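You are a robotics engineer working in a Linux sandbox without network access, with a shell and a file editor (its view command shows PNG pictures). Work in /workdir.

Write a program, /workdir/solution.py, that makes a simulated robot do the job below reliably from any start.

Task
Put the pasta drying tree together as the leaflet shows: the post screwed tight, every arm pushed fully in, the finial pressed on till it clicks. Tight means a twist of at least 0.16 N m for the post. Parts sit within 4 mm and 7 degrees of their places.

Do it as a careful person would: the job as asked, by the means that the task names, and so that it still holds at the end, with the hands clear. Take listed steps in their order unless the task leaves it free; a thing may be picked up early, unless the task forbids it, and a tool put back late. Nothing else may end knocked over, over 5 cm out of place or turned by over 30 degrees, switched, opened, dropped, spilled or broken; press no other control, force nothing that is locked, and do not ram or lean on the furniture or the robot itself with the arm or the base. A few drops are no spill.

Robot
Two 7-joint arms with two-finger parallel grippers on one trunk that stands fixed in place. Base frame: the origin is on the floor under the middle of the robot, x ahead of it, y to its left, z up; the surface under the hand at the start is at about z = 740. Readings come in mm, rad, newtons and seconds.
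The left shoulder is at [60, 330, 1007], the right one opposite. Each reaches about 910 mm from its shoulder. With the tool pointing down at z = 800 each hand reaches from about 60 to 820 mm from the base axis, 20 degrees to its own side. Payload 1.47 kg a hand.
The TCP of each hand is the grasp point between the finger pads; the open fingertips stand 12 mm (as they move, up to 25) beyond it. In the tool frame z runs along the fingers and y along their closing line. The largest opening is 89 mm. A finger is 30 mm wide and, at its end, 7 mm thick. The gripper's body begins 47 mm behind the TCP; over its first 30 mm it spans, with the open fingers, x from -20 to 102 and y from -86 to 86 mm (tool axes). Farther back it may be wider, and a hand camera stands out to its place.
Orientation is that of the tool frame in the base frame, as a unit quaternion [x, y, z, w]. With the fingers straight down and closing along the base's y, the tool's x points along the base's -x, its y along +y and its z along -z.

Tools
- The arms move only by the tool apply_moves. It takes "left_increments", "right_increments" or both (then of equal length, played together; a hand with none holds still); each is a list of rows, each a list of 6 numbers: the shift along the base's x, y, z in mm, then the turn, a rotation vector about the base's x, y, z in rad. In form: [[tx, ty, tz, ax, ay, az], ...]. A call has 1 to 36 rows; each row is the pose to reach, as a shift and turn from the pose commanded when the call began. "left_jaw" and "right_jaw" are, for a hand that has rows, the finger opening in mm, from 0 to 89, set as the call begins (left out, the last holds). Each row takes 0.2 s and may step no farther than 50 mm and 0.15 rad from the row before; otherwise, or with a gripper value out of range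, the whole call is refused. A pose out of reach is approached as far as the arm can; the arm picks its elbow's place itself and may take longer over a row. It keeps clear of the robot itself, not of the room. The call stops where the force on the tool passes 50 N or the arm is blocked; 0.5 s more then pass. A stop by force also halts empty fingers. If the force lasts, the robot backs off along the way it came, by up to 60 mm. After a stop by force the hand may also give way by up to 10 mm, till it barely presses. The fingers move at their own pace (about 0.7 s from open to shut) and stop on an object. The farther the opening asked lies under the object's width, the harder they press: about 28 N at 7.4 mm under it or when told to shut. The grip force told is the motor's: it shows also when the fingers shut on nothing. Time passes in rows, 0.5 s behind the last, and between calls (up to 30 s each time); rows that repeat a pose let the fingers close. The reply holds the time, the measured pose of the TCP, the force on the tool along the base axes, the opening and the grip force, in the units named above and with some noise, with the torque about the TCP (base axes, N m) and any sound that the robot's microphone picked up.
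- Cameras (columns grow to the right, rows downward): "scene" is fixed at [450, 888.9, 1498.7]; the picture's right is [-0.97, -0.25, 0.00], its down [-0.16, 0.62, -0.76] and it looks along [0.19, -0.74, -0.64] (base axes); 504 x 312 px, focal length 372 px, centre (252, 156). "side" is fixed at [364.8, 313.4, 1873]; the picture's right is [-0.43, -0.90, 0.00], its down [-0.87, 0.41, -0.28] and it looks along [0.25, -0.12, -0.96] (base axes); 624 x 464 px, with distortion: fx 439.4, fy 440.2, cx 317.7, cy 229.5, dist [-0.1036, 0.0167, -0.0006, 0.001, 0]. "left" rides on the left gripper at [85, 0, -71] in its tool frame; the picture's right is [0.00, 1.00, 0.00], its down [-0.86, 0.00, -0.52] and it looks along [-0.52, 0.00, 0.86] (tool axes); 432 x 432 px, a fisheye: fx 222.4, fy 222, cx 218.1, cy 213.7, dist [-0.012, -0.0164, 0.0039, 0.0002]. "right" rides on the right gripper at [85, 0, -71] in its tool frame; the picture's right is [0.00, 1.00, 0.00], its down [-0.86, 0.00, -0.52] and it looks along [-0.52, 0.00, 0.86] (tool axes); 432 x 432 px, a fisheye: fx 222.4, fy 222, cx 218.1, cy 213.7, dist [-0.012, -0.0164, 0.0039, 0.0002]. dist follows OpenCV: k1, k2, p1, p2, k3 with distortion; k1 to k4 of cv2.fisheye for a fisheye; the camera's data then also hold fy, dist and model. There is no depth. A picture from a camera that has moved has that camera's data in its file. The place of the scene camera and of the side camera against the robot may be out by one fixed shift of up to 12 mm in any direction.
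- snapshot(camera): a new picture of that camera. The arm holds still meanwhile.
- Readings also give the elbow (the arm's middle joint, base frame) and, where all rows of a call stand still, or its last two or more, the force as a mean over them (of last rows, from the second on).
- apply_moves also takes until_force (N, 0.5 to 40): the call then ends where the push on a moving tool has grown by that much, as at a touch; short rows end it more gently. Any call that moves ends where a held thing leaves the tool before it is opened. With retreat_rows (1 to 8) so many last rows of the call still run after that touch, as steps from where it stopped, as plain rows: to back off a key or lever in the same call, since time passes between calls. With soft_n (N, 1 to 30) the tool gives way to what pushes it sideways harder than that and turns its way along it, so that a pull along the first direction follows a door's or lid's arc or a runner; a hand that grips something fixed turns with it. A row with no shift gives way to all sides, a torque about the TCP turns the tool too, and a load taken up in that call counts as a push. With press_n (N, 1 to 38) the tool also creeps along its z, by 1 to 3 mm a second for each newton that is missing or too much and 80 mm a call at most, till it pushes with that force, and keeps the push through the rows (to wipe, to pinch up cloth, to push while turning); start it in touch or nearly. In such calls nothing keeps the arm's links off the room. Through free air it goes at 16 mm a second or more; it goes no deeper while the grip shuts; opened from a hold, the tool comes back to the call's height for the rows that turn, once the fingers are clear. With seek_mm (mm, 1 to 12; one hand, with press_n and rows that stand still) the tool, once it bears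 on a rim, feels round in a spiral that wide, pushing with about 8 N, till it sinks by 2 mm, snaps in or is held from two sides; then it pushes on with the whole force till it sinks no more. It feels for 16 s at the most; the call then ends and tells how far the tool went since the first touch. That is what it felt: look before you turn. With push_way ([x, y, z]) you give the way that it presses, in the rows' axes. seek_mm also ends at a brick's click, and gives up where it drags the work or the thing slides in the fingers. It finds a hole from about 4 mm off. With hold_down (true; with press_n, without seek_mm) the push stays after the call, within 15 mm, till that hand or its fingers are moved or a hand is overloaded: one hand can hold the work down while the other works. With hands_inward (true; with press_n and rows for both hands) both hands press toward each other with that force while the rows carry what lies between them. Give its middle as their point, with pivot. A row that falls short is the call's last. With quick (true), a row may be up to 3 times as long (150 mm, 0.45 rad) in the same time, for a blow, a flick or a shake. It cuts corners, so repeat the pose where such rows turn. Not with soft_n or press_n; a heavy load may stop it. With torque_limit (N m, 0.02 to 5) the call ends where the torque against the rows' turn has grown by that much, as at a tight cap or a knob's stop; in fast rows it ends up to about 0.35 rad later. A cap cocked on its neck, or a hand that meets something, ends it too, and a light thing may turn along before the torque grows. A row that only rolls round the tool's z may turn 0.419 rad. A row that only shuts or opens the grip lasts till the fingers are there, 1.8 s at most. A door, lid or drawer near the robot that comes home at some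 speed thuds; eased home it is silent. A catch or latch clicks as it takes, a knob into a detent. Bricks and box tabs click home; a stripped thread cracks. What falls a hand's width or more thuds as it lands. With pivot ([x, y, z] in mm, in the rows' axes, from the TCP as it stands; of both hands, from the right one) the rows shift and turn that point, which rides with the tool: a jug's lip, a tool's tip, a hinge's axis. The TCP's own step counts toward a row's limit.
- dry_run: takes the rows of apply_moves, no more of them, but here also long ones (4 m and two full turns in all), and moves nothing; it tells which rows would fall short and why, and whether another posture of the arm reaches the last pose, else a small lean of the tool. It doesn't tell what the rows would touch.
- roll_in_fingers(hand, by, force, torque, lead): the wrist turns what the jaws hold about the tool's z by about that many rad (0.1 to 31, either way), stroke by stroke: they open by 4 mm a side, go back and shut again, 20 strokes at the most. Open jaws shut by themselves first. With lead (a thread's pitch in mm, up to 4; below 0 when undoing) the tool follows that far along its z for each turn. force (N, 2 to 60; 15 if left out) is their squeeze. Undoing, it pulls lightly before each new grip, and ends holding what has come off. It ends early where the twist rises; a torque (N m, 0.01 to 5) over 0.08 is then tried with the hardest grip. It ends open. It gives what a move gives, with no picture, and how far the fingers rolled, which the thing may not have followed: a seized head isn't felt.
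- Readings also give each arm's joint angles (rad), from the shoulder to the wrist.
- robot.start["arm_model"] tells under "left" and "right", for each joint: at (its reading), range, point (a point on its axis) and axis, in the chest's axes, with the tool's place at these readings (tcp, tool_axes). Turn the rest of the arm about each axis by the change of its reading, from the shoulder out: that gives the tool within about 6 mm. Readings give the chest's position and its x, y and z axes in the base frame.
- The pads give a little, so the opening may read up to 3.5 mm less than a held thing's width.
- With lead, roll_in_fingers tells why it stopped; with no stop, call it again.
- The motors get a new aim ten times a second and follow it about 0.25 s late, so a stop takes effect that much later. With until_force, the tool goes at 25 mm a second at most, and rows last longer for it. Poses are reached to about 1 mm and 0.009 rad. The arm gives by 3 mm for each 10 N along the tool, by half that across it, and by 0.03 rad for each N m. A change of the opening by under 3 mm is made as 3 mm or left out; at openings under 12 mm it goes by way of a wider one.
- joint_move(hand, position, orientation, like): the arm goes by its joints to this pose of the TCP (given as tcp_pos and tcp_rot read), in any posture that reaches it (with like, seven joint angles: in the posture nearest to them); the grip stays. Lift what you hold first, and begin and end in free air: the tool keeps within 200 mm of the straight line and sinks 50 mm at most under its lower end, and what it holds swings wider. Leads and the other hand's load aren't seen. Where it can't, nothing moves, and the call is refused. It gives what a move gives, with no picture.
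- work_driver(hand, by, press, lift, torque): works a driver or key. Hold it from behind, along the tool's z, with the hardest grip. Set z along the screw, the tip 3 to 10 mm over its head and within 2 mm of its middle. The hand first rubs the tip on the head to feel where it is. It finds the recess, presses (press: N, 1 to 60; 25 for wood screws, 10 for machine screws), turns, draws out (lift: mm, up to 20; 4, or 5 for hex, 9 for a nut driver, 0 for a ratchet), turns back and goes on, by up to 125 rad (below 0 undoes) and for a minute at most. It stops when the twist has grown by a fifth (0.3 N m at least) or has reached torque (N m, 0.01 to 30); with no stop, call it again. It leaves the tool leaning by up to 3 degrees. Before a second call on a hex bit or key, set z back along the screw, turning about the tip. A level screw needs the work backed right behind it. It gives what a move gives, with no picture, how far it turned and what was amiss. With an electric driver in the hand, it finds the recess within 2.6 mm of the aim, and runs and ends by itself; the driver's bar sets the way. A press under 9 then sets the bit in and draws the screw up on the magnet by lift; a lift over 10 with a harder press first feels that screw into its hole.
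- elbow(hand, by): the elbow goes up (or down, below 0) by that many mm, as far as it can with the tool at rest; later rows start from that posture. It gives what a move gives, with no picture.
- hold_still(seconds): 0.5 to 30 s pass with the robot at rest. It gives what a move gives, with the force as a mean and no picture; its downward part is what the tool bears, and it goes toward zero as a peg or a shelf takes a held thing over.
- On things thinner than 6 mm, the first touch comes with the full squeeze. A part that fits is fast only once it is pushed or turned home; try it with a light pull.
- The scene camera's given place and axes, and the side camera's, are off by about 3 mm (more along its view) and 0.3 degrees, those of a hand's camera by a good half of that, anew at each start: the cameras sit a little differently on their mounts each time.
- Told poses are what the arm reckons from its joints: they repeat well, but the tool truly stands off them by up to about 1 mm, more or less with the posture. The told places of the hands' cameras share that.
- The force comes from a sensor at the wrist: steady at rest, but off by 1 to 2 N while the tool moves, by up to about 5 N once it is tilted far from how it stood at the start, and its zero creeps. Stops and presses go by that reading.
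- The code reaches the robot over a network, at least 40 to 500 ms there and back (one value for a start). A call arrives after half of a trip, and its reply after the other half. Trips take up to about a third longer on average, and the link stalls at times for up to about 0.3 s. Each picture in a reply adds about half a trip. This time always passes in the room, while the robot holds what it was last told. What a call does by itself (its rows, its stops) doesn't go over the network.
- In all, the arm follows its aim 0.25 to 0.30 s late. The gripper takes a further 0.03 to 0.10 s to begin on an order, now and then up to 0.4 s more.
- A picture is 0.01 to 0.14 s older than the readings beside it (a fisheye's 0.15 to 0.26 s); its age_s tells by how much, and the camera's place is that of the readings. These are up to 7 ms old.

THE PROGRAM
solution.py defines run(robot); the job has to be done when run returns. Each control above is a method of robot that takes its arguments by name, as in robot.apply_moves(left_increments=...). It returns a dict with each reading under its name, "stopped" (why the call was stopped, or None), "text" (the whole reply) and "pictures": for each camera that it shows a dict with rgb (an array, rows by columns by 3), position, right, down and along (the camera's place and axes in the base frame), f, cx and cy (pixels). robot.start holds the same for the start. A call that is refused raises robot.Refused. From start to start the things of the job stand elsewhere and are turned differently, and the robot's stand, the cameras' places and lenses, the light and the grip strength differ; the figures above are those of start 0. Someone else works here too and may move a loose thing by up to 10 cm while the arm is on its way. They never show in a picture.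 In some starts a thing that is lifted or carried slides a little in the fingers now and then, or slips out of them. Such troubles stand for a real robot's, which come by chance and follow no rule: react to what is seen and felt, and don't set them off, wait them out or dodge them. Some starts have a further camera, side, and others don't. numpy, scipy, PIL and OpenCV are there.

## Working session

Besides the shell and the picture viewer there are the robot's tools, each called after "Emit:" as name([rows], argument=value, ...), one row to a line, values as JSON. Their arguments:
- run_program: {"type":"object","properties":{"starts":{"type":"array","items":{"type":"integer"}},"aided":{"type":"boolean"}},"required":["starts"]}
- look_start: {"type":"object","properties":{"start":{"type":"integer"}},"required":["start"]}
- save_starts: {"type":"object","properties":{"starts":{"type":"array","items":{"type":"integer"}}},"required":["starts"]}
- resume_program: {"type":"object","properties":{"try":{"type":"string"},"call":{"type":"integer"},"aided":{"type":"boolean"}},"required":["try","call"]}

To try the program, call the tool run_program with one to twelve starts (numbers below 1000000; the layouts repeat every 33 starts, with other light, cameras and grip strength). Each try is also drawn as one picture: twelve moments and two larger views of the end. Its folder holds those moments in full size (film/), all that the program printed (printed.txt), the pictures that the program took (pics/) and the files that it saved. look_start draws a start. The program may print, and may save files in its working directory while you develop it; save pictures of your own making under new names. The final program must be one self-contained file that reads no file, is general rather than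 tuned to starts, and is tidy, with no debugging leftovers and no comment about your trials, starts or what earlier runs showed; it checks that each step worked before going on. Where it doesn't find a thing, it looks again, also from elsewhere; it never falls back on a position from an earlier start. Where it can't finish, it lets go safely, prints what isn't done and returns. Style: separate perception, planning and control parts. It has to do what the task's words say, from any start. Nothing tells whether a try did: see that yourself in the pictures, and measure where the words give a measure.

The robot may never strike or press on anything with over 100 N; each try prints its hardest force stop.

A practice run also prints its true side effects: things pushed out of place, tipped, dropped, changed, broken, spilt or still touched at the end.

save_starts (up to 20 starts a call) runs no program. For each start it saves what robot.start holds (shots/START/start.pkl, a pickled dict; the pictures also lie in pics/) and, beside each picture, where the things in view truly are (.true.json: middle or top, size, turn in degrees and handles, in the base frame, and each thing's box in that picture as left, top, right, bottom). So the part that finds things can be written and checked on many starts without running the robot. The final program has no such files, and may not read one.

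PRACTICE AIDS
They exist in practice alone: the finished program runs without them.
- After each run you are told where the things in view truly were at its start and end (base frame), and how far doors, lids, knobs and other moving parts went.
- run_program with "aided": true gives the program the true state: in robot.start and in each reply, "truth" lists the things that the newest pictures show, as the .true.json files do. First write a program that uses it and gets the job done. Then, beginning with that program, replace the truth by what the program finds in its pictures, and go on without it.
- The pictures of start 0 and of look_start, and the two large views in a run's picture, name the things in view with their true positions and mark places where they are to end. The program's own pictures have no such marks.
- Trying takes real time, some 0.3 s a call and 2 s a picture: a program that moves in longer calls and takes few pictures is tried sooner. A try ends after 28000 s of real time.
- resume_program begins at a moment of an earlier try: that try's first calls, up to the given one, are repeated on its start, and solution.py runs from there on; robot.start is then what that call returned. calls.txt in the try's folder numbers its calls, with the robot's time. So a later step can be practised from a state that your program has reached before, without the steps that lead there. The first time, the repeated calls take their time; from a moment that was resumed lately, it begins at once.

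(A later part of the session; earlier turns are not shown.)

```bash
cd /workdir/dev && (OMP_NUM_THREADS=1 timeout 550 python3 mock.py 0 1 2 3 4 5 6 7 > /tmp/m_a.txt 2>&1 &) ; OMP_NUM_THREADS=1 timeout 550 python3 mock.py 8 9 10 11 12 13 creep=1,4 2>&1 | cut -c1-400; sleep 20; cut -c1-400 /tmp/m_a.txt
```

```text
8 OK sim 718s calls 432 pics 70 cpu 40s grips 12 {'rim finial': (335, np.float64(1.0)), 'pushed 8': (365, np.float64(1.5)), 'pushed 5': (377, np.float64(1.5)), 'pushed 3': (392, np.float64(1.5)), 'pushed 4': (407, np.float64(2.9)), 'pushed 1': (419, np.float64(2.9))} []
9 OK sim 643s calls 384 pics 62 cpu 41s grips 11 {'pushed 4': (347, np.float64(2.8)), 'pushed 1': (359, np.float64(3.0)), 'pushed 5': (371, np.float64(1.6))} []
10 OK sim 610s calls 371 pics 62 cpu 30s grips 11 {'pushed 4': (346, np.float64(2.9)), 'pushed 1': (358, np.float64(3.0))} []
11 OK sim 669s calls 394 pics 63 cpu 35s grips 12 {'rim finial': (341, np.float64(0.7)), 'pushed 4': (369, np.float64(3.1)), 'pushed 1': (381, np.float64(3.1))} []
12 OK sim 643s calls 380 pics 60 cpu 39s grips 11 {'pushed 4': (355, np.float64(2.9)), 'pushed 1': (367, np.float64(2.6))} []
13 OK sim 713s calls 426 pics 71 cpu 40s grips 12 {'pushed 4': (349, np.float64(2.4)), 'pushed 1': (401, np.float64(3.7))} []
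0 OK sim 616s calls 358 pics 58 cpu 38s grips 12 {} []
1 OK sim 618s calls 346 pics 56 cpu 33s grips 11 {} []
2 OK sim 601s calls 341 pics 57 cpu 30s grips 11 {} []
3 OK sim 630s calls 374 pics 60 cpu 39s grips 12 {'rim finial': (346, np.float64(0.7))} []
4 OK sim 536s calls 325 pics 52 cpu 40s grips 11 {} []
5 OK sim 571s calls 338 pics 55 cpu 30s grips 11 {} []
```

```bash
cd /workdir && cat src/b_perception.py | sed -n 1,380p
```

```text
# =============================================================================
# Perception
# =============================================================================

class View:
    """One picture: its projection, its colour classes, and what is hidden in it."""

    def __init__(self, picture):
        left, _, right = np.linalg.svd(np.array([picture[key] for key in ("right", "down", "along")], float))
        self.axes = left @ right
        self.position = np.array(picture["position"], float)
        self.focal = np.array([picture["f"], picture.get("fy", picture["f"])])
        self.centre = np.array([picture["cx"], picture["cy"]]) - 0.5
        self.fisheye = picture.get("model") == "fisheye"
        self.dist = np.array(picture.get("dist", np.zeros(5)), float)
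        rgb = picture["rgb"].astype(np.float32) + 2
        self.clear = np.ones(rgb.shape[:2], np.float32)
        if self.fisheye:
            rows, columns = np.indices(self.clear.shape)
            self.clear[np.hypot(columns - self.centre[0], rows - self.centre[1]) > 1.1 * self.focal[0]] = 0
        self.maps = self.colour_maps(rgb)

    @staticmethod
    def colour_maps(rgb):
        """Colour measures relative to the table, which is the greenest large thing in view."""
        smooth = cv2.GaussianBlur(rgb, (0, 0), 0.7)
        tint = np.log(smooth[..., ::2] / smooth[..., 1:2])
        lit = (smooth[..., 1] > 35) & (smooth.max(-1) < 250)
        tints, greens = tint[lit][::5], smooth[lit][::5, 1]
        like = tints.sum(1) <= np.percentile(tints.sum(1), 15)
        for _ in range(4):
            table = np.median(tints[like], 0)
            distance = length(tints - table)
            like = distance <= max(0.08, distance.min())
        table_green = np.median(greens[like])
        red, blue = np.moveaxis(tint - table, -1, 0)
        light = np.log(smooth[..., 1] / table_green)
        warm = red - blue
        dark = ramp(warm, 0.4, 0.6) * ramp(light, -0.3, -0.6) * ramp(red, 0.25, 0.4)
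        ground = ramp(warm, 0.28, 0.14) * ramp(red, 0.13, 0.07)
        maps = {
            "pale": ramp(warm, 0.14, 0.28) * ramp(red, 0.07, 0.15) * ramp(light, -1.3, -0.9) * (1 - dark),
            "dark": dark,
            "around pale": ground,
            "around dark": 1 - dark,
            "table": ground * ramp(blue, 0.16, 0.09),
            "white": ramp(light, 0.15, 0.35) * ramp(warm, 0.2, 0.1) * ramp(red, 0.02, 0.08),
            "pale edge": (rgb[..., 0] - rgb[..., 2] * np.exp(table[0] - table[1])) / table_green,
            "bright edge": rgb @ (1, 1, -1.4 * np.exp(table[0] - table[1])) / table_green,
            "dark edge": (rgb[..., 0] * np.exp(-table[0]) - 1.8 * rgb[..., 1]) / table_green,
            "gloom": -rgb.mean(-1) / table_green,
            "shade": -np.log(rgb.mean(-1) + 4),
        }
        return {name: image.astype(np.float32) for name, image in maps.items()}

    def project(self, points):
        x, y, z = np.moveaxis((points - self.position) @ self.axes.T, -1, 0)
        k = self.dist
        if self.fisheye:
            off = np.hypot(x, y) + 1e-9
            angle = np.minimum(np.arctan2(off, z), 1.5)
            a2 = angle * angle
            scale = angle * (1 + a2 * (k[0] + a2 * (k[1] + a2 * (k[2] + a2 * k[3])))) / off
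            x, y = x * scale, y * scale
        else:
            x, y = x / np.maximum(z, 1), y / np.maximum(z, 1)
            r2 = np.minimum(x * x + y * y, 1.5)
            scale = 1 + r2 * (k[0] + r2 * (k[1] + r2 * k[4]))
            x, y = (x * scale + 2 * k[2] * x * y + k[3] * (r2 + 2 * x * x),
                    y * scale + 2 * k[3] * x * y + k[2] * (r2 + 2 * y * y))
        return np.stack([x, y], -1) * self.focal + self.centre

    def read(self, name, pixels):
        """A colour measure at these pixels, and whether each of them is in sight."""
        flat = pixels.reshape(-1, 2).astype(np.float32)
        grid = np.resize(flat, (len(flat) // 1024 + 1, 1024, 2))
        value, clear = (cv2.remap(image, grid, None, cv2.INTER_LINEAR).ravel()[:len(flat)]
                        for image in (self.maps[name], self.clear))
        return value.reshape(pixels.shape[:-1]), clear.reshape(pixels.shape[:-1]) > 0.99

    def pixel_size(self, points):
        return length(points - self.position) / self.focal[0]

    def hide_balls(self, balls):
        distances = length(balls[:, :3] - self.position)
        ahead = (balls[:, :3] - self.position) @ self.axes[2] > 0
        for ball, distance in zip(balls[ahead], distances[ahead]):
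            if distance > ball[3]:
                radius = self.focal[0] * np.arcsin(ball[3] / distance) + 2
                cv2.circle(self.clear, tuple(int(v) for v in self.project(ball[:3])), int(radius), 0, -1)

    def masked(self, layers):
        """The same view with more of it hidden. layers: (convex piece, whether to hide it), from back to front."""
        clear = np.ones_like(self.clear)
        for cloud, hide in layers:
            if ((cloud - self.position) @ self.axes[2]).max() > 0:
                loop = np.round(self.project(self.outline(cloud))).astype(np.int32)
                cv2.fillPoly(clear, [loop], float(not hide))
                if hide:
                    cv2.polylines(clear, [loop], True, 0, 2)
        view = copy.copy(self)
        view.clear = self.clear * clear
        return view

    def outline(self, cloud):
        """Points on the contour of a convex piece, in order and about three pixels apart."""
        rays = unit(cloud - self.position)
        middle = unit(rays.mean(0))
        local = rays @ frame(middle, self.axes[1])
        flat = local[:, :2] / np.maximum(local[:, 2:], 0.05)
        hull = cv2.convexHull(flat.astype(np.float32), returnPoints=False)[:, 0]
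        hull = np.append(hull, hull[0])
        run = np.append(0, np.cumsum(length(np.diff(rays[hull], axis=0)))) * self.focal[0]
        stops = np.linspace(0, run[-1], max(24, int(run[-1] / 3)), endpoint=False)
        return np.column_stack([np.interp(stops, run, column) for column in cloud[hull].T])

    def normals(self, loop):
        """The pixels of a closed contour and its outward normals in the picture."""
        pixels = self.project(loop)
        along = unit(np.roll(pixels, -1, 0) - np.roll(pixels, 1, 0))
        normals = along[:, ::-1] * (1, -1)
        return pixels, normals * np.sign(np.sum(normals * (pixels - pixels.mean(0))))

    def contour(self, clouds):
        """Points and normals of the common contour of several convex pieces."""
        loops = [self.outline(cloud) for cloud in clouds]
        polygons = [self.project(loop).astype(np.float32) for loop in loops]
        points, normals = [], []
        for index, loop in enumerate(loops):
            pixels, outward = self.normals(loop)
            free = [all(cv2.pointPolygonTest(polygon, tuple(pixel), False) < 0
                        for other, polygon in enumerate(polygons) if other != index)
                    for pixel in pixels + 1.5 * outward]
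            points.append(loop[free])
            normals.append(outward[free])
        return np.vstack(points), np.vstack(normals)

    def edges(self, name, points, normals, reach, least):
        """How far along each normal a measure drops; whether it does; whether that is in sight."""
        steps = np.arange(-reach - 2.5, reach + 2.6, 0.5)
        pixels = self.project(points)
        along = normals[:, None, ::-1] * (1, -1)
        line = pixels[:, None] + steps[:, None] * normals[:, None]
        value, clear = self.read(name, np.stack([line - along, line, line + along]))
        value, clear = value.mean(0), clear.all(0)
        drop = value[:, 3:-7] - value[:, 7:-3]
        usable = clear[:, :-10] & clear[:, 5:-5] & clear[:, 10:]
        best = np.argmax(drop * usable * np.exp(-0.5 * (steps[5:-5] / reach) ** 2), 1)
        rows = np.arange(len(points))
        window = best[:, None] + np.arange(11)
        slope = np.maximum(-np.diff(value[rows[:, None], window]), 0) ** 2 + 1e-12
        offsets = (slope * (steps[window[:, 1:]] - 0.25)).sum(1) / slope.sum(1)
        in_sight = usable[:, usable.shape[1] // 2]
        return offsets, in_sight & usable[rows, best] & (drop[rows, best] > least), in_sight


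def freedom(shifts=(), turns=()):
    """The ways in which a fit may move a thing: vectors as long as the spread expected."""
    return np.array([np.append(v, np.zeros(3)) for v in shifts] + [np.append(np.zeros(3), v) for v in turns])


def align(views, contour, pivot, ways, measure, least=0.06, reaches=(7, 4, 2.5, 2.5), swell=0.7):
    """Move a contour onto the edges in the views; blur may swell or shrink it by some pixels.

    contour(view, rotation, shift) gives its points and normals after a rigid move.
    Returns the move, and the share of the contour in sight that then lies on edges.
    """
    amounts = np.zeros(len(ways) + 1)

    def move():
        step = amounts[:-1] @ ways
        rotation = turn(step[3:])
        return rotation, pivot + step[:3] - rotation @ pivot

    for reach in reaches:
        slopes, errors, in_sight = [], [], 0
        for view in views:
            points, normals = contour(view, *move())
            offsets, found, seen = view.edges(measure, points, normals, reach, least)
            in_sight += seen.sum()
            points, normals = points[found], normals[found]
            drift = ways[:, None, :3] + np.cross(ways[:, None, 3:], points - pivot)
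            flow = (view.project(points + 1e-3 * drift) - view.project(points)) / 1e-3
            slopes.append(np.column_stack([(flow * normals).sum(-1).T, np.full(len(points), swell)]))
            errors.append(offsets[found] - swell * amounts[-1])
        slopes, errors = np.vstack(slopes), np.concatenate(errors)
        step = np.zeros(len(amounts))
        for scale in np.geomspace(reach, max(0.5, reach / 6), 8):
            weights = 0.5 / (1 + ((errors - slopes @ step) / scale) ** 2) ** 2
            step = np.linalg.solve(slopes.T * weights @ slopes + np.eye(len(amounts)),
                                   slopes.T * weights @ errors - amounts)
        amounts += step
    agreeing = (np.abs(errors - slopes @ step) < 1.2).sum()
    return *move(), agreeing / in_sight if agreeing >= 10 else 0.0


def fit_part(views, shape, pose, ways, pivot=None, span=(-np.inf, np.inf)):
    """A part's pose refined on its outline within a span of its length, and the share that bears it out."""
    def contour(view, *move):
        moved = pose.moved(*move)
        points, normals = view.contour(shape.clouds(moved))
        along = (points - moved.foot) @ moved.axis
        within = (along > span[0]) & (along < span[1])
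        return points[within], normals[within]

    pivot = pose.point(shape.length / 2) if pivot is None else pivot
    reach = np.clip(7 / min(view.pixel_size(pivot) for view in views), 7, 14)
    rotation, shift, share = align(views, contour, pivot, ways, shape.colour + " edge",
                                   reaches=(reach, 0.6 * reach, 3.5, 2.5, 2.5))
    return pose.moved(rotation, shift), share


def right_way_round(views, shape, pose):
    """How clearly a lying part's pin shows at its top and not at its foot, from -1 to 1."""
    if pose.upright or shape.body == shape.length:
        return 0.0
    out = np.linspace(3, shape.length - shape.body - 2, 6)
    points, votes = pose.point(np.array([shape.body + out, -out])), []
    for view in views:
        view = view.masked((cloud, True) for cloud in shape.clouds(pose)[:-1])
        colour, seen = view.read(shape.colour, view.project(points))
        votes.append(((2 * colour - 1) * seen).sum(1) / (seen.sum(1) + 0.5) @ (0.5, -0.5))
    return np.mean(votes)


def fit_resting(views, shape, pose):
    """Refine a part that keeps its height and its slope, trying it turned round too; gives a score of up to 2."""
    poses, fits = [pose], []
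    if shape is FINIAL and not pose.upright:
        poses += [pose.turned(angle * UP, shape.length / 2) for angle in np.radians(np.arange(30, 360, 30))]
    elif shape is not DOWEL and not pose.upright:
        poses += [pose.reversed(span) for span in sorted({shape.body, shape.length})]
    for pose in poses:
        pose, share = fit_part(views, shape, pose, freedom([10 * X, 10 * Y], [] if pose.upright else [0.15 * UP]))
        fits.append((share + match(views, shape, pose.point(shape.length / 2)[None], pose.axis[None])[0], share, pose))
    return max(fits, key=lambda fit: fit[0] + 0.03 * (fit is fits[0]) + 0.2 * right_way_round(views, shape, fit[2]))


def fit_in_space(views, shape, pose):
    """Refine a part whose height and slope are in doubt from two views; gives the share that bears it out too."""
    fits, middle = [], pose.point(shape.length / 2)
    ray = middle - views[0].position
    slopes = [] if pose.upright else [0.1 * UP, 0.12 * unit(np.cross(UP, pose.axis))]
    for height in TABLE + shape.radius + np.arange(0, 40, 7) if slopes else [middle[2]]:
        start = pose.shifted(ray * (height - middle[2]) / ray[2])
        fits.append(fit_part(views, shape, start, freedom(8 * np.eye(3), slopes)))
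    pose, share = max(fits, key=lambda fit: fit[1])
    middle = pose.point(shape.length / 2)
    for height, lying in RESTING[shape]:
        off, slope = abs(middle[2] - height), abs(pose.axis[2])
        if lying != pose.upright and (off < 2.5 and slope < 0.04 if lying else off < 7):
            axis = level(heading_of(pose.axis)) if lying else UP
            pose = Pose(at_height(middle, height) - shape.length / 2 * axis, axis)
    return pose, share


def find_camera_place(pictures):
    """Where a hand's camera sits in the tool frame: its told place, set right by the fingers' outline.

    pictures: (picture, tool rotation, tool position, opening) of an empty, wide open hand.
    """
    views, clouds = [], {}
    told = np.mean([rotation.T @ (picture["position"] - position) for picture, rotation, position, _ in pictures], 0)
    for picture, rotation, _, opening in pictures:
        view = View(picture)
        view.position, view.axes = told, view.axes @ rotation
        tip, inner = fingertip(opening) - 0.5, opening / 2 + 0.35       # the edges are rounded
        corners = np.array(list(itertools.product((-FINGER_WIDTH / 2, FINGER_WIDTH / 2),
                                                  (inner, inner + FINGER_THICKNESS), (tip - 30, tip))))
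        views.append(view)
        clouds[view] = [corners, corners * (1, -1, 1)]

    def contour(view, _, shift):
        points, normals = view.contour([cloud + shift for cloud in clouds[view]])
        keep = points[:, 2] - shift[2] > np.where(points[:, 0] - shift[0] < 0, -8, 6)
        return points[keep], normals[keep]

    _, shift, share = align(views, contour, np.zeros(3), freedom(3 * np.eye(3)), "gloom", 0.1,
                            reaches=(12, 8, 4, 2.5, 2.5), swell=0)
    return told - shift if share > 0.3 else told


def match(views, shape, middles, axes):
    """How well the colours bear out a part at each of many poses: 1 at best."""
    slender = shape.length > 3 * shape.radius
    half = shape.length / 2
    stations = np.linspace(-half + 5, half - 5, 8) if slender else np.zeros(1)
    angles = np.linspace(0, np.pi, 5 if slender else 9)[1:-1]
    total, weight, most = 0.0, 1e-6, 0.0
    for view in views:
        sight = unit(middles - view.position)
        across = unit(np.cross(axes, sight))
        ahead, cap = np.cross(sight, across), np.cross(axes, across)
        cap *= np.sign((cap * ahead).sum(-1, keepdims=True))
        rim, outward, depth = [], [], []
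        for station, side in itertools.product(stations, (-1, 1)):
            radius = shape.radius_at(half + station)
            rim.append(middles + station * axes + side * radius * across)
            outward.append(side * across)
            depth.append(min(radius, 9))
        for angle, end in itertools.product(angles, (-1, 1)):
            radius = shape.radius_at(half + end * (half - 5))
            rim.append(middles + end * (half - 2) * axes
                       + radius * (np.cos(angle) * across + end * np.sin(angle) * cap))
            outward.append(np.cos(angle) * across + end * np.sin(angle) * ahead)
            depth.append(min(radius, 9))
        rim, outward = np.array(rim), np.array(outward)
        gap = 4 + 1.5 * view.pixel_size(middles)[:, None]
        inner, inner_seen = view.read(shape.colour, view.project(rim - np.array(depth)[:, None, None] * outward))
        outer, outer_seen = view.read("around " + shape.colour, view.project(rim + gap * outward))
        score = ((inner * inner_seen).sum(0) / (inner_seen.sum(0) + 0.3)
                 * (outer * outer_seen).sum(0) / (outer_seen.sum(0) + 0.3))
        seen = (inner_seen & outer_seen).mean(0)
        total, weight, most = total + score * seen ** 2, weight + seen ** 2, np.maximum(most, seen)
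    return total / weight * ramp(most, 0.2, 0.55)


def search(views, shape, spots, height, lying, count=1):
    """The best poses, with their scores, of a part whose middle is at this height over one of the spots."""
    middles = np.column_stack([spots, np.full(len(spots), height)])
    coloured = np.zeros(len(middles), bool)
    for view in views:
        value, seen = view.read(shape.colour, view.project(middles))
        coloured |= seen & (value > 0.5)
    headings = np.radians(np.arange(0, 180 if shape is DOWEL else 360, 6.0)) if lying else np.zeros(1)
    middles = middles[coloured]

    def scores(points, turns):
        return match(views, shape, points, level(turns) if lying else np.tile(UP, (len(points), 1)))

    found = []
    if len(middles):
        rough = np.array([scores(middles, np.full(len(middles), heading)) for heading in headings])
        best, best_heading = rough.max(0), headings[rough.argmax(0)]
        nudges = np.array(list(itertools.product((-3, -1.5, 0, 1.5, 3), (-3, -1.5, 0, 1.5, 3), (0,),
                                                 (-0.06, -0.03, 0, 0.03, 0.06) if lying else (0,))))
        while len(found) < count + 2 and best.max() > 0.15:
            index = best.argmax()
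            points, turns = middles[index] + nudges[:, :3], best_heading[index] + nudges[:, 3]
            fine = scores(points, turns)
            pick = np.argmax(fine - 0.002 * length(nudges))
            axis = level(turns[pick]) if lying else UP
            found.append((float(fine[pick]), Pose(points[pick] - shape.length / 2 * axis, axis)))
            offsets = middles - points[pick]
            along = np.clip(offsets @ axis, -shape.length / 2, shape.length / 2)
            best[length(offsets - along[:, None] * axis) < shape.radius + 8] = 0
    return sorted(found, key=lambda item: -item[0])[:count]


def grid(x_range, y_range, step):
    return np.stack(np.meshgrid(np.arange(*x_range, step), np.arange(*y_range, step), indexing="ij"), -1)


def spots_around(point, radius):
    return point[:2] + grid((-radius, radius + 1), (-radius, radius + 1), 5.0).reshape(-1, 2)


def find_parts(views, shape, spots, height, lying, count=1):
    """Poses of a part, best first, with a score; its middle is at this height over one of the spots."""
    fits = [fit_resting(views, shape, pose)
            for score, pose in search(views, shape, spots, height, lying, count) if score > 0.4]
    return sorted([(score, pose) for score, share, pose in fits if share > 0.35], key=lambda item: -item[0])


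def find_table_edges(views):
    """The table's front edge and the wall behind it, as x at y = 0, and their common slope dx/dy."""
    spots = grid((200, 1300), (-360, 361), 6.0)
    points = np.concatenate([spots, np.full(spots.shape[:2] + (1,), TABLE)], -1)
    votes = seen_by = 0
    for view in views:
        value, seen = view.read("table", view.project(points))
        votes, seen_by = votes + value * seen, seen_by + seen
    bare = cv2.blur((votes / np.maximum(seen_by, 1)).astype(np.float32), (1, 3)) > 0.45
    seen = cv2.erode((seen_by > 0).astype(np.uint8), np.ones((7, 1))) > 0
    rises = np.diff(bare.astype(int), axis=0) * seen[1:]
    edges = []
    for slope in np.linspace(-0.15, 0.15, 31):
        bins = np.round((spots[1:, :, 0] - 3 - slope * spots[1:, :, 1]) / 6).astype(int)
        counts = np.convolve(np.bincount(bins.ravel(), rises.ravel()), (0.7, 1, 0.7), "same")
        xs = 6.0 * np.arange(len(counts))
```

```bash
cd /workdir && cat src/b_perception.py | sed -n 380,745p
```

```text
        xs = 6.0 * np.arange(len(counts))
        front, back = np.argmax(counts * (xs < 600)), np.argmax(-counts * (xs > 750))
        edges.append((counts[front] - counts[back], xs[front], xs[back], slope))
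    return max(edges)[1:]


def find_leaflet(views):
    """The middle of the leaflet's lower front edge and the heading toward its back, or None."""
    spots = grid((550, 1000), (-600, 601), 6.0).reshape(-1, 2)
    middles = np.column_stack([spots, np.full(len(spots), TABLE)])
    half, lean = LEAFLET_WIDTH / 2, LEAFLET_LEAN / LEAFLET_HEIGHT
    across = np.linspace(-half + 12, half - 12, 13)
    sheet = np.array([(lean * z, y, z) for y in across for z in (10, 30)])
    before = np.array([(-12, y, 0) for y in across])
    beside = np.array([(lean * 8, y, 8) for y in (-half - 14, half + 14)])

    def whiteness(points):
        readings = [view.read("white", view.project(points)) for view in views]
        return sum(value * seen for value, seen in readings) / (sum(seen for _, seen in readings) + 0.05)

    middles = middles[(whiteness(middles + (5, 0, 10)) > 0.4) & (whiteness(middles - 15 * X) < 0.6)]
    best = (0.3, None)
    for heading in np.radians(np.arange(-25, 25.1, 1.5)) if len(middles) else ():
        on, front, ends = (whiteness(middles[:, None] + probes @ turn(heading * UP).T).mean(1)
                           for probes in (sheet, before, beside))
        score = on * (1 - front) * (1 - 0.9 * ends)
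        if score.max() > best[0]:
            best = (score.max(), (middles[score.argmax()], heading))
    return best[1]


def head_surface(pose, angles, heights):
    """Points on the upright head, and the surface's normals there."""
    normals = level(angles) @ turn_onto(UP, pose.axis).T
    return pose.point(heights) + HEAD.radius * normals, normals


def find_hole_pattern(view, pose):
    """The heading of the head's lowest hole, and how far it stands out from the other headings."""
    step = np.radians(2.5)
    angles, heights = np.meshgrid(np.arange(144) * step, np.arange(18.0, 160.0))
    points, normals = head_surface(pose, angles, heights)
    shade, seen = view.read("shade", view.project(points))
    seen &= (unit(view.position - points) * normals).sum(-1) > 0.25
    shade = np.ma.array(shade, mask=~seen)
    # The grain runs lengthwise, so each line of the surface is measured against its own trend.
    shade -= np.ma.median(shade, 0)
    trend = np.ma.median(shade, 1)
    rows = ~np.ma.getmaskarray(trend)
    if rows.sum() < 30:
        return 0.0, 0.0
    shade -= np.polyval(np.polyfit(heights[rows, 0], trend[rows], 2), heights)
    marked = ramp(np.abs(shade.filled(0)), 0.1, 0.3) - 0.35 * seen
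    mouths = np.zeros(angles.shape)
    for height, angle in zip(HOLE_HEIGHTS, HOLE_ANGLES):
        mouths += np.hypot(heights - height, HEAD.radius * wrap(angles - angle)) < HOLE_RADIUS
    scores = np.array([(marked * np.roll(mouths, index, 1)).sum() for index in range(144)])
    best = scores.argmax()
    others = scores[np.abs(wrap((np.arange(144) - best) * step)) > 0.5]
    return best * step, (scores[best] - max(others.max(), 0)) / (mouths.sum() / 8)


def fit_hole(view, pose, hole, heading):
    """A hole's heading, how much higher it looks than it should, and the share of its upper edge that shows."""
    around = np.linspace(0, 2 * np.pi, 48, endpoint=False)
    mouth, _ = head_surface(pose, heading + np.arcsin(HOLE_RADIUS * np.cos(around) / HEAD.radius),
                            HOLE_HEIGHTS[hole] + HOLE_RADIUS * np.sin(around))
    upper, pivot = np.sin(around) > 0.1, pose.point(HOLE_HEIGHTS[hole])

    def fit(rise):
        def contour(view, rotation, shift):
            loop = mouth @ rotation.T + shift + rise * UP
            return loop[upper], view.normals(loop)[1][upper]

        rotation, shift, share = align([view], contour, pivot, freedom([2 * UP], [0.15 * pose.axis]),
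                                       "shade", 0.08, swell=0.3)
        return heading + turn_vector(rotation) @ pose.axis, rise + (rotation @ pivot + shift - pivot)[2], share

    return max(map(fit, (0, 4, -3)), key=lambda found: found[2])


def find_arm_pattern(views, world):
    """The heading of the head's lowest hole from the arms fitted so far, and how well each arm shows."""
    headings = np.radians(np.arange(0, 360, 1.5))
    scores = []
    for arm in world.fitted_arms():
        outward = level(headings + HOLE_ANGLES[arm.hole])
        middles = world.on_axis(arm.pose.foot[2]) + (ARM_START + DOWEL.length / 2) * outward
        scores.append(match(views, DOWEL, middles, outward))
    best = np.argmax(np.mean(scores, 0) - 0.04 * np.abs(wrap(headings - world.hole_heading)))
    return headings[best], np.array(scores)[:, best]


def find_arm_end(view, pose):
    """How much farther out than in this pose an arm ends, or None if its end does not show."""
    out = np.arange(-30, 35, 0.25)
    sight = unit(pose.point(DOWEL.length) - view.position)
    across = np.cross(sight, pose.axis)
    strip = pose.point(DOWEL.length + out)[:, None] + np.outer((-11, -2, 0, 2, 11), unit(across))
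    value, seen = view.read("bright edge", view.project(strip))
    ridge, seen = value[:, 1:4].mean(1) - value[:, ::4].mean(1), seen.all(1)
    inner = ridge[seen & (out < -6)]
    if len(inner) < 16 or np.median(inner) < 0.1:
        return None
    end = out[np.argmax(np.cumsum((ridge - np.median(inner) / 2) * seen))]
    rim = 3.7 * abs(sight @ pose.axis) / length(across)         # seen aslant, it reaches beyond the axis's end
    return end - rim if seen[np.abs(out - end) < 6].all() else None


class Eyes:
    """Takes pictures, and keeps what is known of the world true to them."""

    def __init__(self, robot, hands, world):
        self.robot, self.hands, self.world = robot, hands, world

    def hand_view(self, hand, picture=None):
        view = View(picture or hand.picture())
        view.position = hand.position + hand.rotation @ hand.camera_place
        own = np.vstack([finger_balls(hand.opening), BODY_BALLS])
        view.hide_balls(np.vstack([place_balls(own, hand.rotation, hand.position), hand.other.balls()]))
        return view

    def fixed_view(self, camera):
        view = View(self.robot.snapshot(camera=camera)["pictures"][camera])
        view.hide_balls(np.vstack([hand.balls() for hand in self.hands]))
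        return view

    def apart(self, views, part):
        """The views with the known parts hidden that would be taken for this one or stand before it."""
        world = self.world
        for hand in self.hands:
            if hand.part:
                hand.part.pose = hand.held_pose

        def layers(view):
            before = part.pose is None
            for other in sorted(world.parts("loose", "fitted", "held"), key=lambda other: (
                    other.state == "held", other is not world.base,
                    -length((other.middle - view.position)[:2]).round(1), other.middle[2])):
                in_the_way = before and other is not world.base
                hide = other is not part and (in_the_way or other.shape.colour == part.shape.colour)
                before |= other is part
                yield from ((cloud, hide) for cloud in other.clouds())

        return [view.masked(layers(view)) for view in views]

    def learn_room(self):
        """From the lookouts: how the hands' cameras sit, and where the table and the leaflet are."""
        start, views = self.robot.start, []
        for hand in self.hands:
            picture = hand.picture()
            shots = [(picture, hand.rotation, hand.position, hand.opening)]
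            if hand.side in start["pictures"]:
                shots.append((start["pictures"][hand.side],
                              Rotation.from_quat(start[hand.side + "_tcp_rot"]).as_matrix(),
                              np.array(start[hand.side + "_tcp_pos"]), start[hand.side + "_gripper_width"]))
            hand.camera_place = find_camera_place(shots)
            views.append(self.hand_view(hand, picture))
        self.world.front, self.world.wall, self.world.slope = find_table_edges(views)
        self.world.leaflet = find_leaflet(views)
        return views

    def colours(self, views, part):
        """How much of a part's colour shows at those points of its axis that are in sight."""
        points = part.pose.point(np.linspace(0.1, 0.9, 12) * part.shape.length)
        readings = [view.read(part.shape.colour, view.project(points)) for view in self.apart(views, part)]
        return np.concatenate([colour[seen] for colour, seen in readings])

    def shows(self, view, part):
        """Whether enough of a part's outline is in sight to measure it."""
        view = self.apart([view], part)[0]
        return view.edges(part.shape.colour + " edge", *view.contour(part.clouds()), 7, 0)[2].mean() > 0.25

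    def is_gone(self, views, part):
        colours = self.colours(views, part)
        return len(colours) > 3 and colours.mean() < 0.5

    def confirm(self, views):
        """Forget the places of parts that are seen not to be there."""
        world = self.world
        for part in world.parts("loose"):
            score = match(self.apart(views, part), part.shape, part.middle[None], part.pose.axis[None])[0]
            if part.doubted and part.astray:
                world.mirages.append((part.shape, part.middle))
            if part.doubted or (score < 0.45 and self.is_gone(views, part)):
                part.pose, part.doubted = None, False
        head = world.head
        if head.astray and head in world.tree() and not world.fitted_arms() and self.is_gone(views, head):
            head.lose()
            world.turn_head(None)
        if world.base.pose is None:
            for part in world.parts("fitted"):
                part.pose = None

    def search(self, views):
        """Look for the parts whose places are not known; tells whether all are known then."""
        world = self.world
        spots = grid((250, 1200), (-640, 641), 5.0).reshape(-1, 2)
        spots = spots[world.inside_table(spots) > 0]
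        if world.leaflet is not None:
            edge, heading = world.leaflet
            local = (spots - edge[:2]) @ turn(heading * UP)[:2, :2]
            spots = spots[(local[:, 0] < 0) | (np.abs(local[:, 1]) > LEAFLET_WIDTH / 2 + 40)]
        for shape in RESTING:
            lost = [part for part in world.kit if part.shape is shape and part.pose is None and part.state == "loose"]
            astray = any(part.astray for part in lost)
            for pose in self.sightings(self.apart(views, lost[0]), shape, spots, len(lost), astray) if lost else ():
                if lost and self.is_vacant(shape, pose):
                    part = lost.pop()
                    part.astray = astray
                    self.note(part, pose)
        return all(part.pose is not None for part in world.kit)

    def sightings(self, views, shape, spots, count, astray):
        """Likely poses of parts of one shape, best first. Places that have misled before count for less."""
        world, found = self.world, []
        for rank, way in enumerate(RESTING[shape] if astray else RESTING[shape][:1]):
            if rank > 1 and shape is not DOWEL:
                if world.base.pose is None:
                    break
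                spots = spots[length(spots - world.base.middle[:2]) < BASE.radius]
            for score, pose in find_parts(views, shape, spots, *way, count + astray):
                misled = sum(other is shape and length(middle - pose.point(shape.length / 2)) < 40
                             for other, middle in world.mirages)
                found.append((score - 0.05 * rank - 0.3 * misled, pose))
        return [pose for score, pose in sorted(found, key=lambda item: -item[0]) if score > 1.15]

    def is_vacant(self, shape, pose):
        middle = pose.point(shape.length / 2)
        ball = np.append(middle, min(shape.radius, 12))
        return all(solid.gap(ball) > (-10 if other.shape is BASE else -4)
                   and (other.shape is not shape or length((other.middle - middle)[:2]) > 15)
                   for other in self.world.parts("loose", "fitted") for solid in other.solids(0))

    def note(self, part, pose):
        world = self.world
        part.pose = pose
        if part is world.base:
            world.place_tree(pose.foot)
        elif part.shape is DOWEL and not part.astray:
            world.slots = [slot for slot in world.slots
                           if length(slot.point(DOWEL.length / 2) - part.middle) > 20] + [pose]

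    def find_near(self, view, part, radius):
        """Measure a loose part at or around its last place; tells whether it was found."""
        views, shape = self.apart([view], part), part.shape
        score, share, pose = fit_resting(views, shape, part.pose)
        if share < 0.85:
            found = find_parts(views, shape, spots_around(part.middle, radius), part.middle[2], not part.pose.upright)
            if found and found[0][0] > score + 0.05:
                score, pose = found[0]
            if score < 1.1 and share < 0.7:
                return False
        self.note(part, pose.reversed(shape.length) if shape is DOWEL and pose.axis @ part.pose.axis < 0 else pose)
        return True

    def follow(self, view, part):
        """Measure a loose part from close by, and see whether others in view have been moved."""
        if self.shows(view, part) and not self.find_near(view, part, 20):
            part.doubted = True
            raise Setback(f"the {part.shape.name} is not where it was")
        for other in self.world.parts("loose"):
            if other is not part and other.shape is not DOWEL and length(other.middle - view.position) < 420:
                if self.is_gone([view], other):
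                    self.find_near(view, other, 120)

    def triangulate(self, views, part):
        """Measure how a part has come to rest."""
        starts = [part.pose] if self.find_near(views[0], part, 35) else []
        views, shape = self.apart(views, part), part.shape
        for way in RESTING[shape][:2] if shape is not DOWEL else ():
            starts += [pose for _, pose in find_parts(views, shape, spots_around(part.middle, 45), *way)]
        fits = [fit_in_space(views, shape, start) for start in starts]
        pose, share = max(fits, key=lambda fit: fit[1] + 0.03 * (fit is fits[0]), default=(None, 0.0))
        if share > 0.5:
            part.pose = pose

    def measure_slide(self, hand, view):
        """See whether a part that is held upright has slid down between the pads by more than a little."""
        before, start, fits = hand.in_hand, hand.held_pose, []
        for guess in (0, 6, 12, 18):
            hand.in_hand = before.shifted(-guess * before.axis)
            pose, share = fit_part(self.apart([view], hand.part), hand.part.shape, hand.held_pose,
                                   freedom([(4 if guess else 0.5) * start.axis, 0.5 * hand.rotation[:, 1]]))
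            fits.append((share - 0.1 * (guess > 0), (start.foot - pose.foot) @ start.axis))
        share, slide = max(fits)
        hand.in_hand = before.shifted(-slide * before.axis) if share > 0.35 and slide > 3.5 else before

    def measure_held(self, hand, view, touched=False):
        """Measure how a part sits between the pads. A touch has told how far it has slid along its axis."""
        part, (x, y, z), axis = hand.part, hand.rotation.T, hand.held_pose.axis
        if part.shape is not DOWEL:
            self.measure_slide(hand, view)
        # Of a slim part, one picture cannot tell a slide along its axis from a sag.
        across, pitch = (2.5, 0.04) if part.shape is not DOWEL else (1.0, 0.06) if touched else (0.3, 0.006)
        ways = freedom([(0.3 if touched else 2.5) * axis, 0.4 * y, across * np.cross(axis, y)],
                       [pitch * y, 0.005 * x, 0.005 * z])
        pose, share = fit_part(self.apart([view], part), part.shape, hand.held_pose, ways, hand.position,
                               (-1, 30 if part.shape is DOWEL else np.inf))
        if share > 0.5:
            hand.in_hand = pose.seen_from(hand.rotation, hand.position)

    def measure_head(self, view, ways, above=-1.0):
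        """Measure where the fitted head stands, from its outline above this height."""
        head = self.world.head
        pose, share = fit_part(self.apart([view], head), HEAD, head.pose, freedom(ways), span=(above, np.inf))
        if share > 0.45:
            self.world.place_tree(pose.foot)
        elif self.is_gone([view], head):
            self.world.base.doubted = True
            raise Setback("the head is not where it was")

    def measure_holes(self, view):
        """Find which way the holes of the bare head face; tells whether that was clear."""
        heading, margin = find_hole_pattern(self.apart([view], self.world.head)[0], self.world.head.pose)
        if margin > 0.4:
            self.world.turn_head(heading)
        return margin > 0.4

    def measure_hole(self, view, hole):
        """Measure which way a hole faces; returns how much higher it looks than it should."""
        world = self.world
        heading, rise, share = fit_hole(self.apart([view], world.head)[0], world.head.pose, hole,
                                        world.hole_heading + HOLE_ANGLES[hole])
        if share < 0.5:
            if not world.fitted_arms():
                world.turn_head(None)
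            raise Setback("the next hole is not where it should be")
        world.turn_head(heading - HOLE_ANGLES[hole])
        return rise

    def measure_arms(self, views):
        """Find which way the fitted arms point."""
        heading, scores = find_arm_pattern(views, self.world)
        if scores.mean() > 0.2:
            self.world.turn_head(heading)

    def locate_arm(self, view, arm):
        """A fitted arm's pose, from its sides and its end; None unless both show."""
        view = self.apart([view], arm)[0]
        pose, share = fit_part([view], FITTED_DOWEL, arm.pose, freedom([3 * np.cross(UP, arm.pose.axis)], [0.04 * UP]),
                               arm.pose.point(HOLE_DEPTH / 2), (HOLE_DEPTH + 5, DOWEL.length - 8))
        end = find_arm_end(view, pose) if share > 0.6 else None
        return None if end is None else pose.shifted(end * pose.axis)

    def survey(self, view):
        """From above: centre the tree on its arms, and tell how far each of those in sight stands out."""
        world = self.world
        self.measure_arms([view])
        poses = {arm: pose for arm in world.fitted_arms() if (pose := self.locate_arm(view, arm))}
        if len(poses) < 4:
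            return {}
        outward = np.array([arm.pose.axis for arm in poses])
        for _ in range(5):
            offsets = np.array([pose.foot - arm.pose.foot for arm, pose in poses.items()])
            out = (offsets * outward).sum(1)
            own = out - np.clip(out - np.median(out), -2, 2)        # what a shift of the tree does not explain
            world.place_tree(world.base.pose.foot + (offsets - own[:, None] * outward).mean(0))
        return {arm: arm.stands_out(pose) for arm, pose in poses.items()}
```

```bash
cd /workdir/dev && cat rec.py hooks.py lk.py t_look4.py; cut -c1-300 /tmp/m_a.txt | tail -2; ls /workdir/runs | tail -40 | tr '\n' ' '
```

```text
from common import *
def load(run):
    L=[]
    with open(f'/workdir/runs/{run}/rec.pkl','rb') as f:
        try:
            while True: L.append(pickle.load(f))
        except EOFError: pass
    return L[0],L[1:]
def states(run):
    s,L=load(run); st=dict(s)
    for name,k,r,n in L:
        if isinstance(r,dict): st={**st,**r}; yield name,k,st,n
# dev hooks: log, record, replay.  /workdir/dev/resume.json = {"try":..., "call":...} replays that try's replies first
import pickle as _pk, json as _js, os as _os, time as _tm, traceback as _tb, functools as _ft
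np.set_printoptions(precision=1, suppress=True, linewidth=220)
_T={}; _N=[0]; _clock=[0]
import builtins as _bi
_LOG=[None]
def _L(*a):
    if _LOG[0] is None: _LOG[0]=open(_T.get('logfile','log.txt'),'w')
    _bi.print(f'[{_N[0]} {_clock[0]:.0f}]',*a,flush=True,file=_LOG[0])
def print(*a,**k):
    _L('>>>',*a)
    if not str(a[0]).startswith('Arm '): _bi.print(*a,**k)
class _Rec:
    def __init__(s,robot,replay=None,upto=None):
        s.r=robot; s.old=[]; s.f=open('rec.pkl','wb') if robot else None
        s.Refused=robot.Refused if robot else type('Refused',(Exception,),{})
        if replay:
            with open(f'/workdir/runs/{replay}/rec.pkl','rb') as f:
                try:
                    while True: s.old.append(_pk.load(f))
                except EOFError: pass
            s.start=s.old.pop(0)
            if upto is not None: s.old=[o for o in s.old if o[3]<=upto]
        else: s.start=robot.start
        if s.f: _pk.dump(s.start,s.f)
        s.note(s.start)
    def note(s,r):
        _clock[0]=r.get('clock',_clock[0])
        if r.get('truth'): _T['all']=r['truth']
    def __getattr__(s,name):
        def call(**k):
            if s.old:
                n0,k0,r,_N[0]=s.old.pop(0)
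                if n0!=name: raise SystemExit(f'replay diverged at {_N[0]}: {n0} vs {name}')
            elif s.r is None: raise SystemExit('replay ended')
            else:
                try: r=getattr(s.r,name)(**k); _N[0]+=1
                except s.Refused as e: r=str(e)
            if s.f: _pk.dump((name,k,r,_N[0]),s.f); s.f.flush()
            if isinstance(r,str): _L('REFUSED',name,r,{a:np.array(b) for a,b in k.items() if 'incr' not in a}); raise s.Refused(r)
            s.note(r)
            h=k.get('hand') or k.get('camera') or ('left' if 'left_increments' in k else 'right')
            if name=='snapshot': _L('  snap',h); _T['pic']=r['pictures'][h]
            else: _L(' ',h[0].upper(),'J' if name=='joint_move' else len(k[h+'_increments']),np.array(r[h+'_tcp_pos']),'F',np.array(r[h+'_contact_force']),'Tz',r[h+'_ft_torque'][2],'w',r[h+'_gripper_width'],*[f'{a[:6]}={b}' for a,b in k.items() if a in('until_force','press_n','seek_mm','torque_limit')],'STOP '+r['stopped'][:70] if r['stopped'] else '','HEARD '+str(r['heard']) if r.get('heard') else '',
                *(['Jerr',np.abs(np.array(r[h+'_joint angles'])-k['like']).max().round(2)] if name=='joint_move' else []))
            return r
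        return call
_NAME={'base':'round tree base','post':'post','head':'drilled head','finial':'ball finial','arm':'dowel arm'}
def _err(shape,pose):
    c=pose.point(19 if shape is BASE else shape.length/2); C=[np.array(t['centre']) for t in _T.get('all',[]) if t['name']==_NAME[shape.name]]
    return '' if not C else 'ERR '+str(min((c-x for x in C),key=length))
def _wrap(owner,name,after):
    f=owner[name] if isinstance(owner,dict) else getattr(owner,name)
    def g(*a,**k):
        r=f(*a,**k); after(r,*a,**k); return r
    owner.__setitem__(name,g) if isinstance(owner,dict) else setattr(owner,name,staticmethod(g) if isinstance(owner.__dict__[name],staticmethod) else g)
_quiet=[0]
def _fp(r,views,shape,pose,ways,pivot=None,span=None):
    if _T.get('show'): _T['show'](_N[0],views,shape,pose,r)
    if not _quiet[0]: _L('    fit',shape.name,'share %.2f'%r[1],'moved',r[0].foot-pose.foot,'turn %.1f'%np.degrees(length(r[0].axis-pose.axis)),'at',r[0].foot,_err(shape,r[0]))
_wrap(globals(),'fit_part',_fp)
_find=find_parts
def find_parts(views,shape,spots,height,lying,count=1):
    _quiet[0]+=1; r=_find(views,shape,spots,height,lying,count); _quiet[0]-=1
    _L('    find',shape.name,round(height),*[f'| {s:.2f} {p.point(shape.length/2)[:2]} {_err(shape,p)}' for s,p in r]); return r
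_wrap(globals(),'fit_hole',lambda r,v,p,k,h:_L('    hole',k,'turn %.1f rise %.1f share %.2f'%(np.degrees(r[0]-h),r[1],r[2])))
_wrap(globals(),'find_hole_pattern',lambda r,*a:_L('    pattern %.0f margin %.2f'%(np.degrees(r[0]),r[1]),[t['yaw']+180 for t in _T.get('all',[]) if 'head' in t['name']]))
_wrap(globals(),'find_camera_place',lambda r,*a:_L('    camera',r))
_wrap(globals(),'find_table_edges',lambda r,*a:_L('    edges',np.array(r)))
_wrap(globals(),'find_leaflet',lambda r,*a:_L('    leaflet',r))
_wrap(globals(),'find_arm_pattern',lambda r,v,w:_L('    armpattern %.0f was %.0f'%(np.degrees(r[0]),np.degrees(w.hole_heading)%360),r[1]))
_wrap(globals(),'plan_site',lambda r,w,s:_L('site',w.base.pose.foot,'->',r[0],[p.shape.name for p in r[1]],r[2]))
_wrap(Eyes,'locate_arm',lambda r,s,v,a:_L('    arm',a.hole,r and round(a.stands_out(r),1)))
_wrap(Eyes,'survey',lambda r,s,v:_L('    survey',{a.hole:round(float(p),1) for a,p in r.items()},_err(BASE,s.world.base.pose)))
_wrap(Eyes,'triangulate',lambda r,s,v,p:_L('    triangulated',p.shape.name,p.middle,p.pose.axis*100,_err(p.shape,p.pose)))
_wrap(Job,'touch_top',lambda r,*a:_L('    proud',r))
_wrap(Job,'push_in',lambda r,h,*a:_L('    short %.1f'%r,h.part.shape.name))
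def _before(owner,name,say):
    f=getattr(owner,name)
    def g(*a,**k): _L(*say(*a,**k)); return f(*a,**k)
    setattr(owner,name,g)
_before(Job,'close_on',lambda s,g,drag=None:('GRASP',g.hand.side,g.part.shape.name,g.part.middle,'tilt',g.hold.tilt,'drop',g.hold.drop,'sense',g.hold.sense,'cost %.1f'%g.cost))
for _n in('take_stock','stand_post','screw_post','fit_head','fit_arm','push_arm','fit_finial','press_finial','look_over','inspect','finish','tighten','shift'): _before(Job,_n,lambda s,*a,_n=_n,**k:('==',_n))
if _os.path.exists('/workdir/dev/stress.json') and not _T.get('replay'):
    _SP=_js.load(open('/workdir/dev/stress.json')); _SC=Counter(); _SK={}
    _take=Job.take
    def _take2(s,g):
        n=g.part.shape.name; _SC[n]+=1; _SK.clear()
        if _SC[n] in _SP.get(n,{}).get('pin',[]): _SK['pin']=s.world
        if _SC[n] in _SP.get(n,{}).get('carries',[]):
            _SK['left']=int(np.random.default_rng(int(abs(g.part.middle[0])*10)).integers(*_SP[n]['calls']))
        return _take(s,g)
    Job.take=_take2
    _hcall=Hand.call
    def _hcall2(s,control,**k):
        r=_hcall(s,control,**k)
        if s.part and control!='snapshot' and 'pin' in _SK and _SK['pin'].base.pose is not None:
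            f=s.held_pose.foot; d=length((f-_SK['pin'].base.pose.foot)[:2]); sh=s.part.shape
            if (d<12 if sh is DOWEL else d<1.5 and f[2]<{POST:BASE_TOP,HEAD:SHOULDER,FINIAL:HEAD_TOP}[sh]+60): _SK['left']=1
        if s.part and control!='snapshot' and 'left' in _SK:
            _SK['left']-=1
            if _SK['left']<=0:
                _SK.clear(); _L('!!! test drop',s.part.shape.name); _bi.print('(test drop)')
                for jaw in (min(s.width+22,89),0): _hcall(s,'apply_moves',**{s.side+'_increments':[[0.]*6]*2,s.side+'_jaw':float(jaw)})
        return r
    Hand.call=_hcall2
_run=run
def run(robot):
    cfg=_js.load(open('/workdir/dev/resume.json')) if 'arm_model' not in robot.start else {}
    _run(_Rec(robot,cfg.get('try'),cfg.get('call')))
from common import *
D=pickle.load(open('/tmp/look.pkl','rb'))
class Rob: pass
def setup(d,off=(0,0,0),dh=0.0):
    run,g,s0,cam,shots=d; rob=Rob(); rob.start=s0; rd=dict(s0)
    hands=[Hand(rob,s,rd) for s in SIDES]; hands[0].other,hands[1].other=hands[1],hands[0]
    for h in hands: h.camera_place=cam[h.side]
    w=World(); eyes=Eyes(rob,hands,w); views=[]; T={}
    for h,st in shots:
        rd.update(st); views.append(eyes.hand_view(hands[h=='right'],st['pictures'][h]))
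        for t in st['truth']: T[t['name'],round(t['centre'][2]/16+.2) if 'arm' in t['name'] else 0]=t
    c=np.array(T['drilled head',0]['centre']); w.post.state=w.head.state='fitted'
    if ('ball finial',0) in T and T['ball finial',0]['centre'][2]>1000: w.finial.state='fitted'
    true={}; hs=[]
    for t in T.values():
        if t['name']=='dowel arm' and t['centre'][2]>890:
            k=int(round((t['centre'][2]-909.5)/16)); v=(np.array(t['centre'])-c)*(1,1,0); true[k]=length(v)-71; hs.append(heading_of(v)-HOLE_ANGLES[k])
            w.arms[k].state,w.arms[k].hole='fitted',k
    w.hole_heading=np.angle(np.exp(1j*np.array(hs)).mean())+dh; w.place_tree(c+off)
    return eyes,w,views,c,true,[st['pictures'][h]['rgb'] for h,st in shots]
from lk import *
rng=np.random.default_rng(0); E=[];ONE=[];RAW=[]
for d in D:
    eyes,w,views,c,true,rgb=setup(d,np.append(rng.normal(0,2,2),0),rng.normal(0,.04)); es=[]
    for v in views:
        r={a.hole:p for a,p in eyes.survey(v).items()}; es.append([r.get(k,np.nan)-true[k] for k in range(8)])
        RAW.append(([r.get(k,np.nan) for k in range(8)],[true[k] for k in range(8)]))
    ONE+=es; E.append(np.nanmean(es,0))
v=np.array(E); print('mean',np.nanmean(v).round(2),'sd',np.nanstd(v).round(2),'min/max',np.nanmin(v).round(1),np.nanmax(v).round(1),np.nanmean(v,0),'nan',np.isnan(v).mean(),'one',np.nanstd(ONE).round(2),np.isnan(ONE).mean())
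pickle.dump(RAW,open('/tmp/raw.pkl','wb'))
4 OK sim 536s calls 325 pics 52 cpu 40s grips 11 {} []
5 OK sim 571s calls 338 pics 55 cpu 30s grips 11 {} []
020_start0 020_start11 020_start15 020_start16 020_start19 020_start29 020_start3 020_start7 021_start11 022_start11 023_start1 023_start10 023_start11 023_start12 023_start29 023_start4 023_start6 023_start8 024_start13 024_start14 024_start17 024_start18 024_start20 024_start21 025_start17 026_start17 027_start13 027_start17 027_start22 028_start56 028_start57 028_start58 028_start59 028_start60 029_start58 030_start56 030_start58 031_start58 032_start58 033_start58 
```

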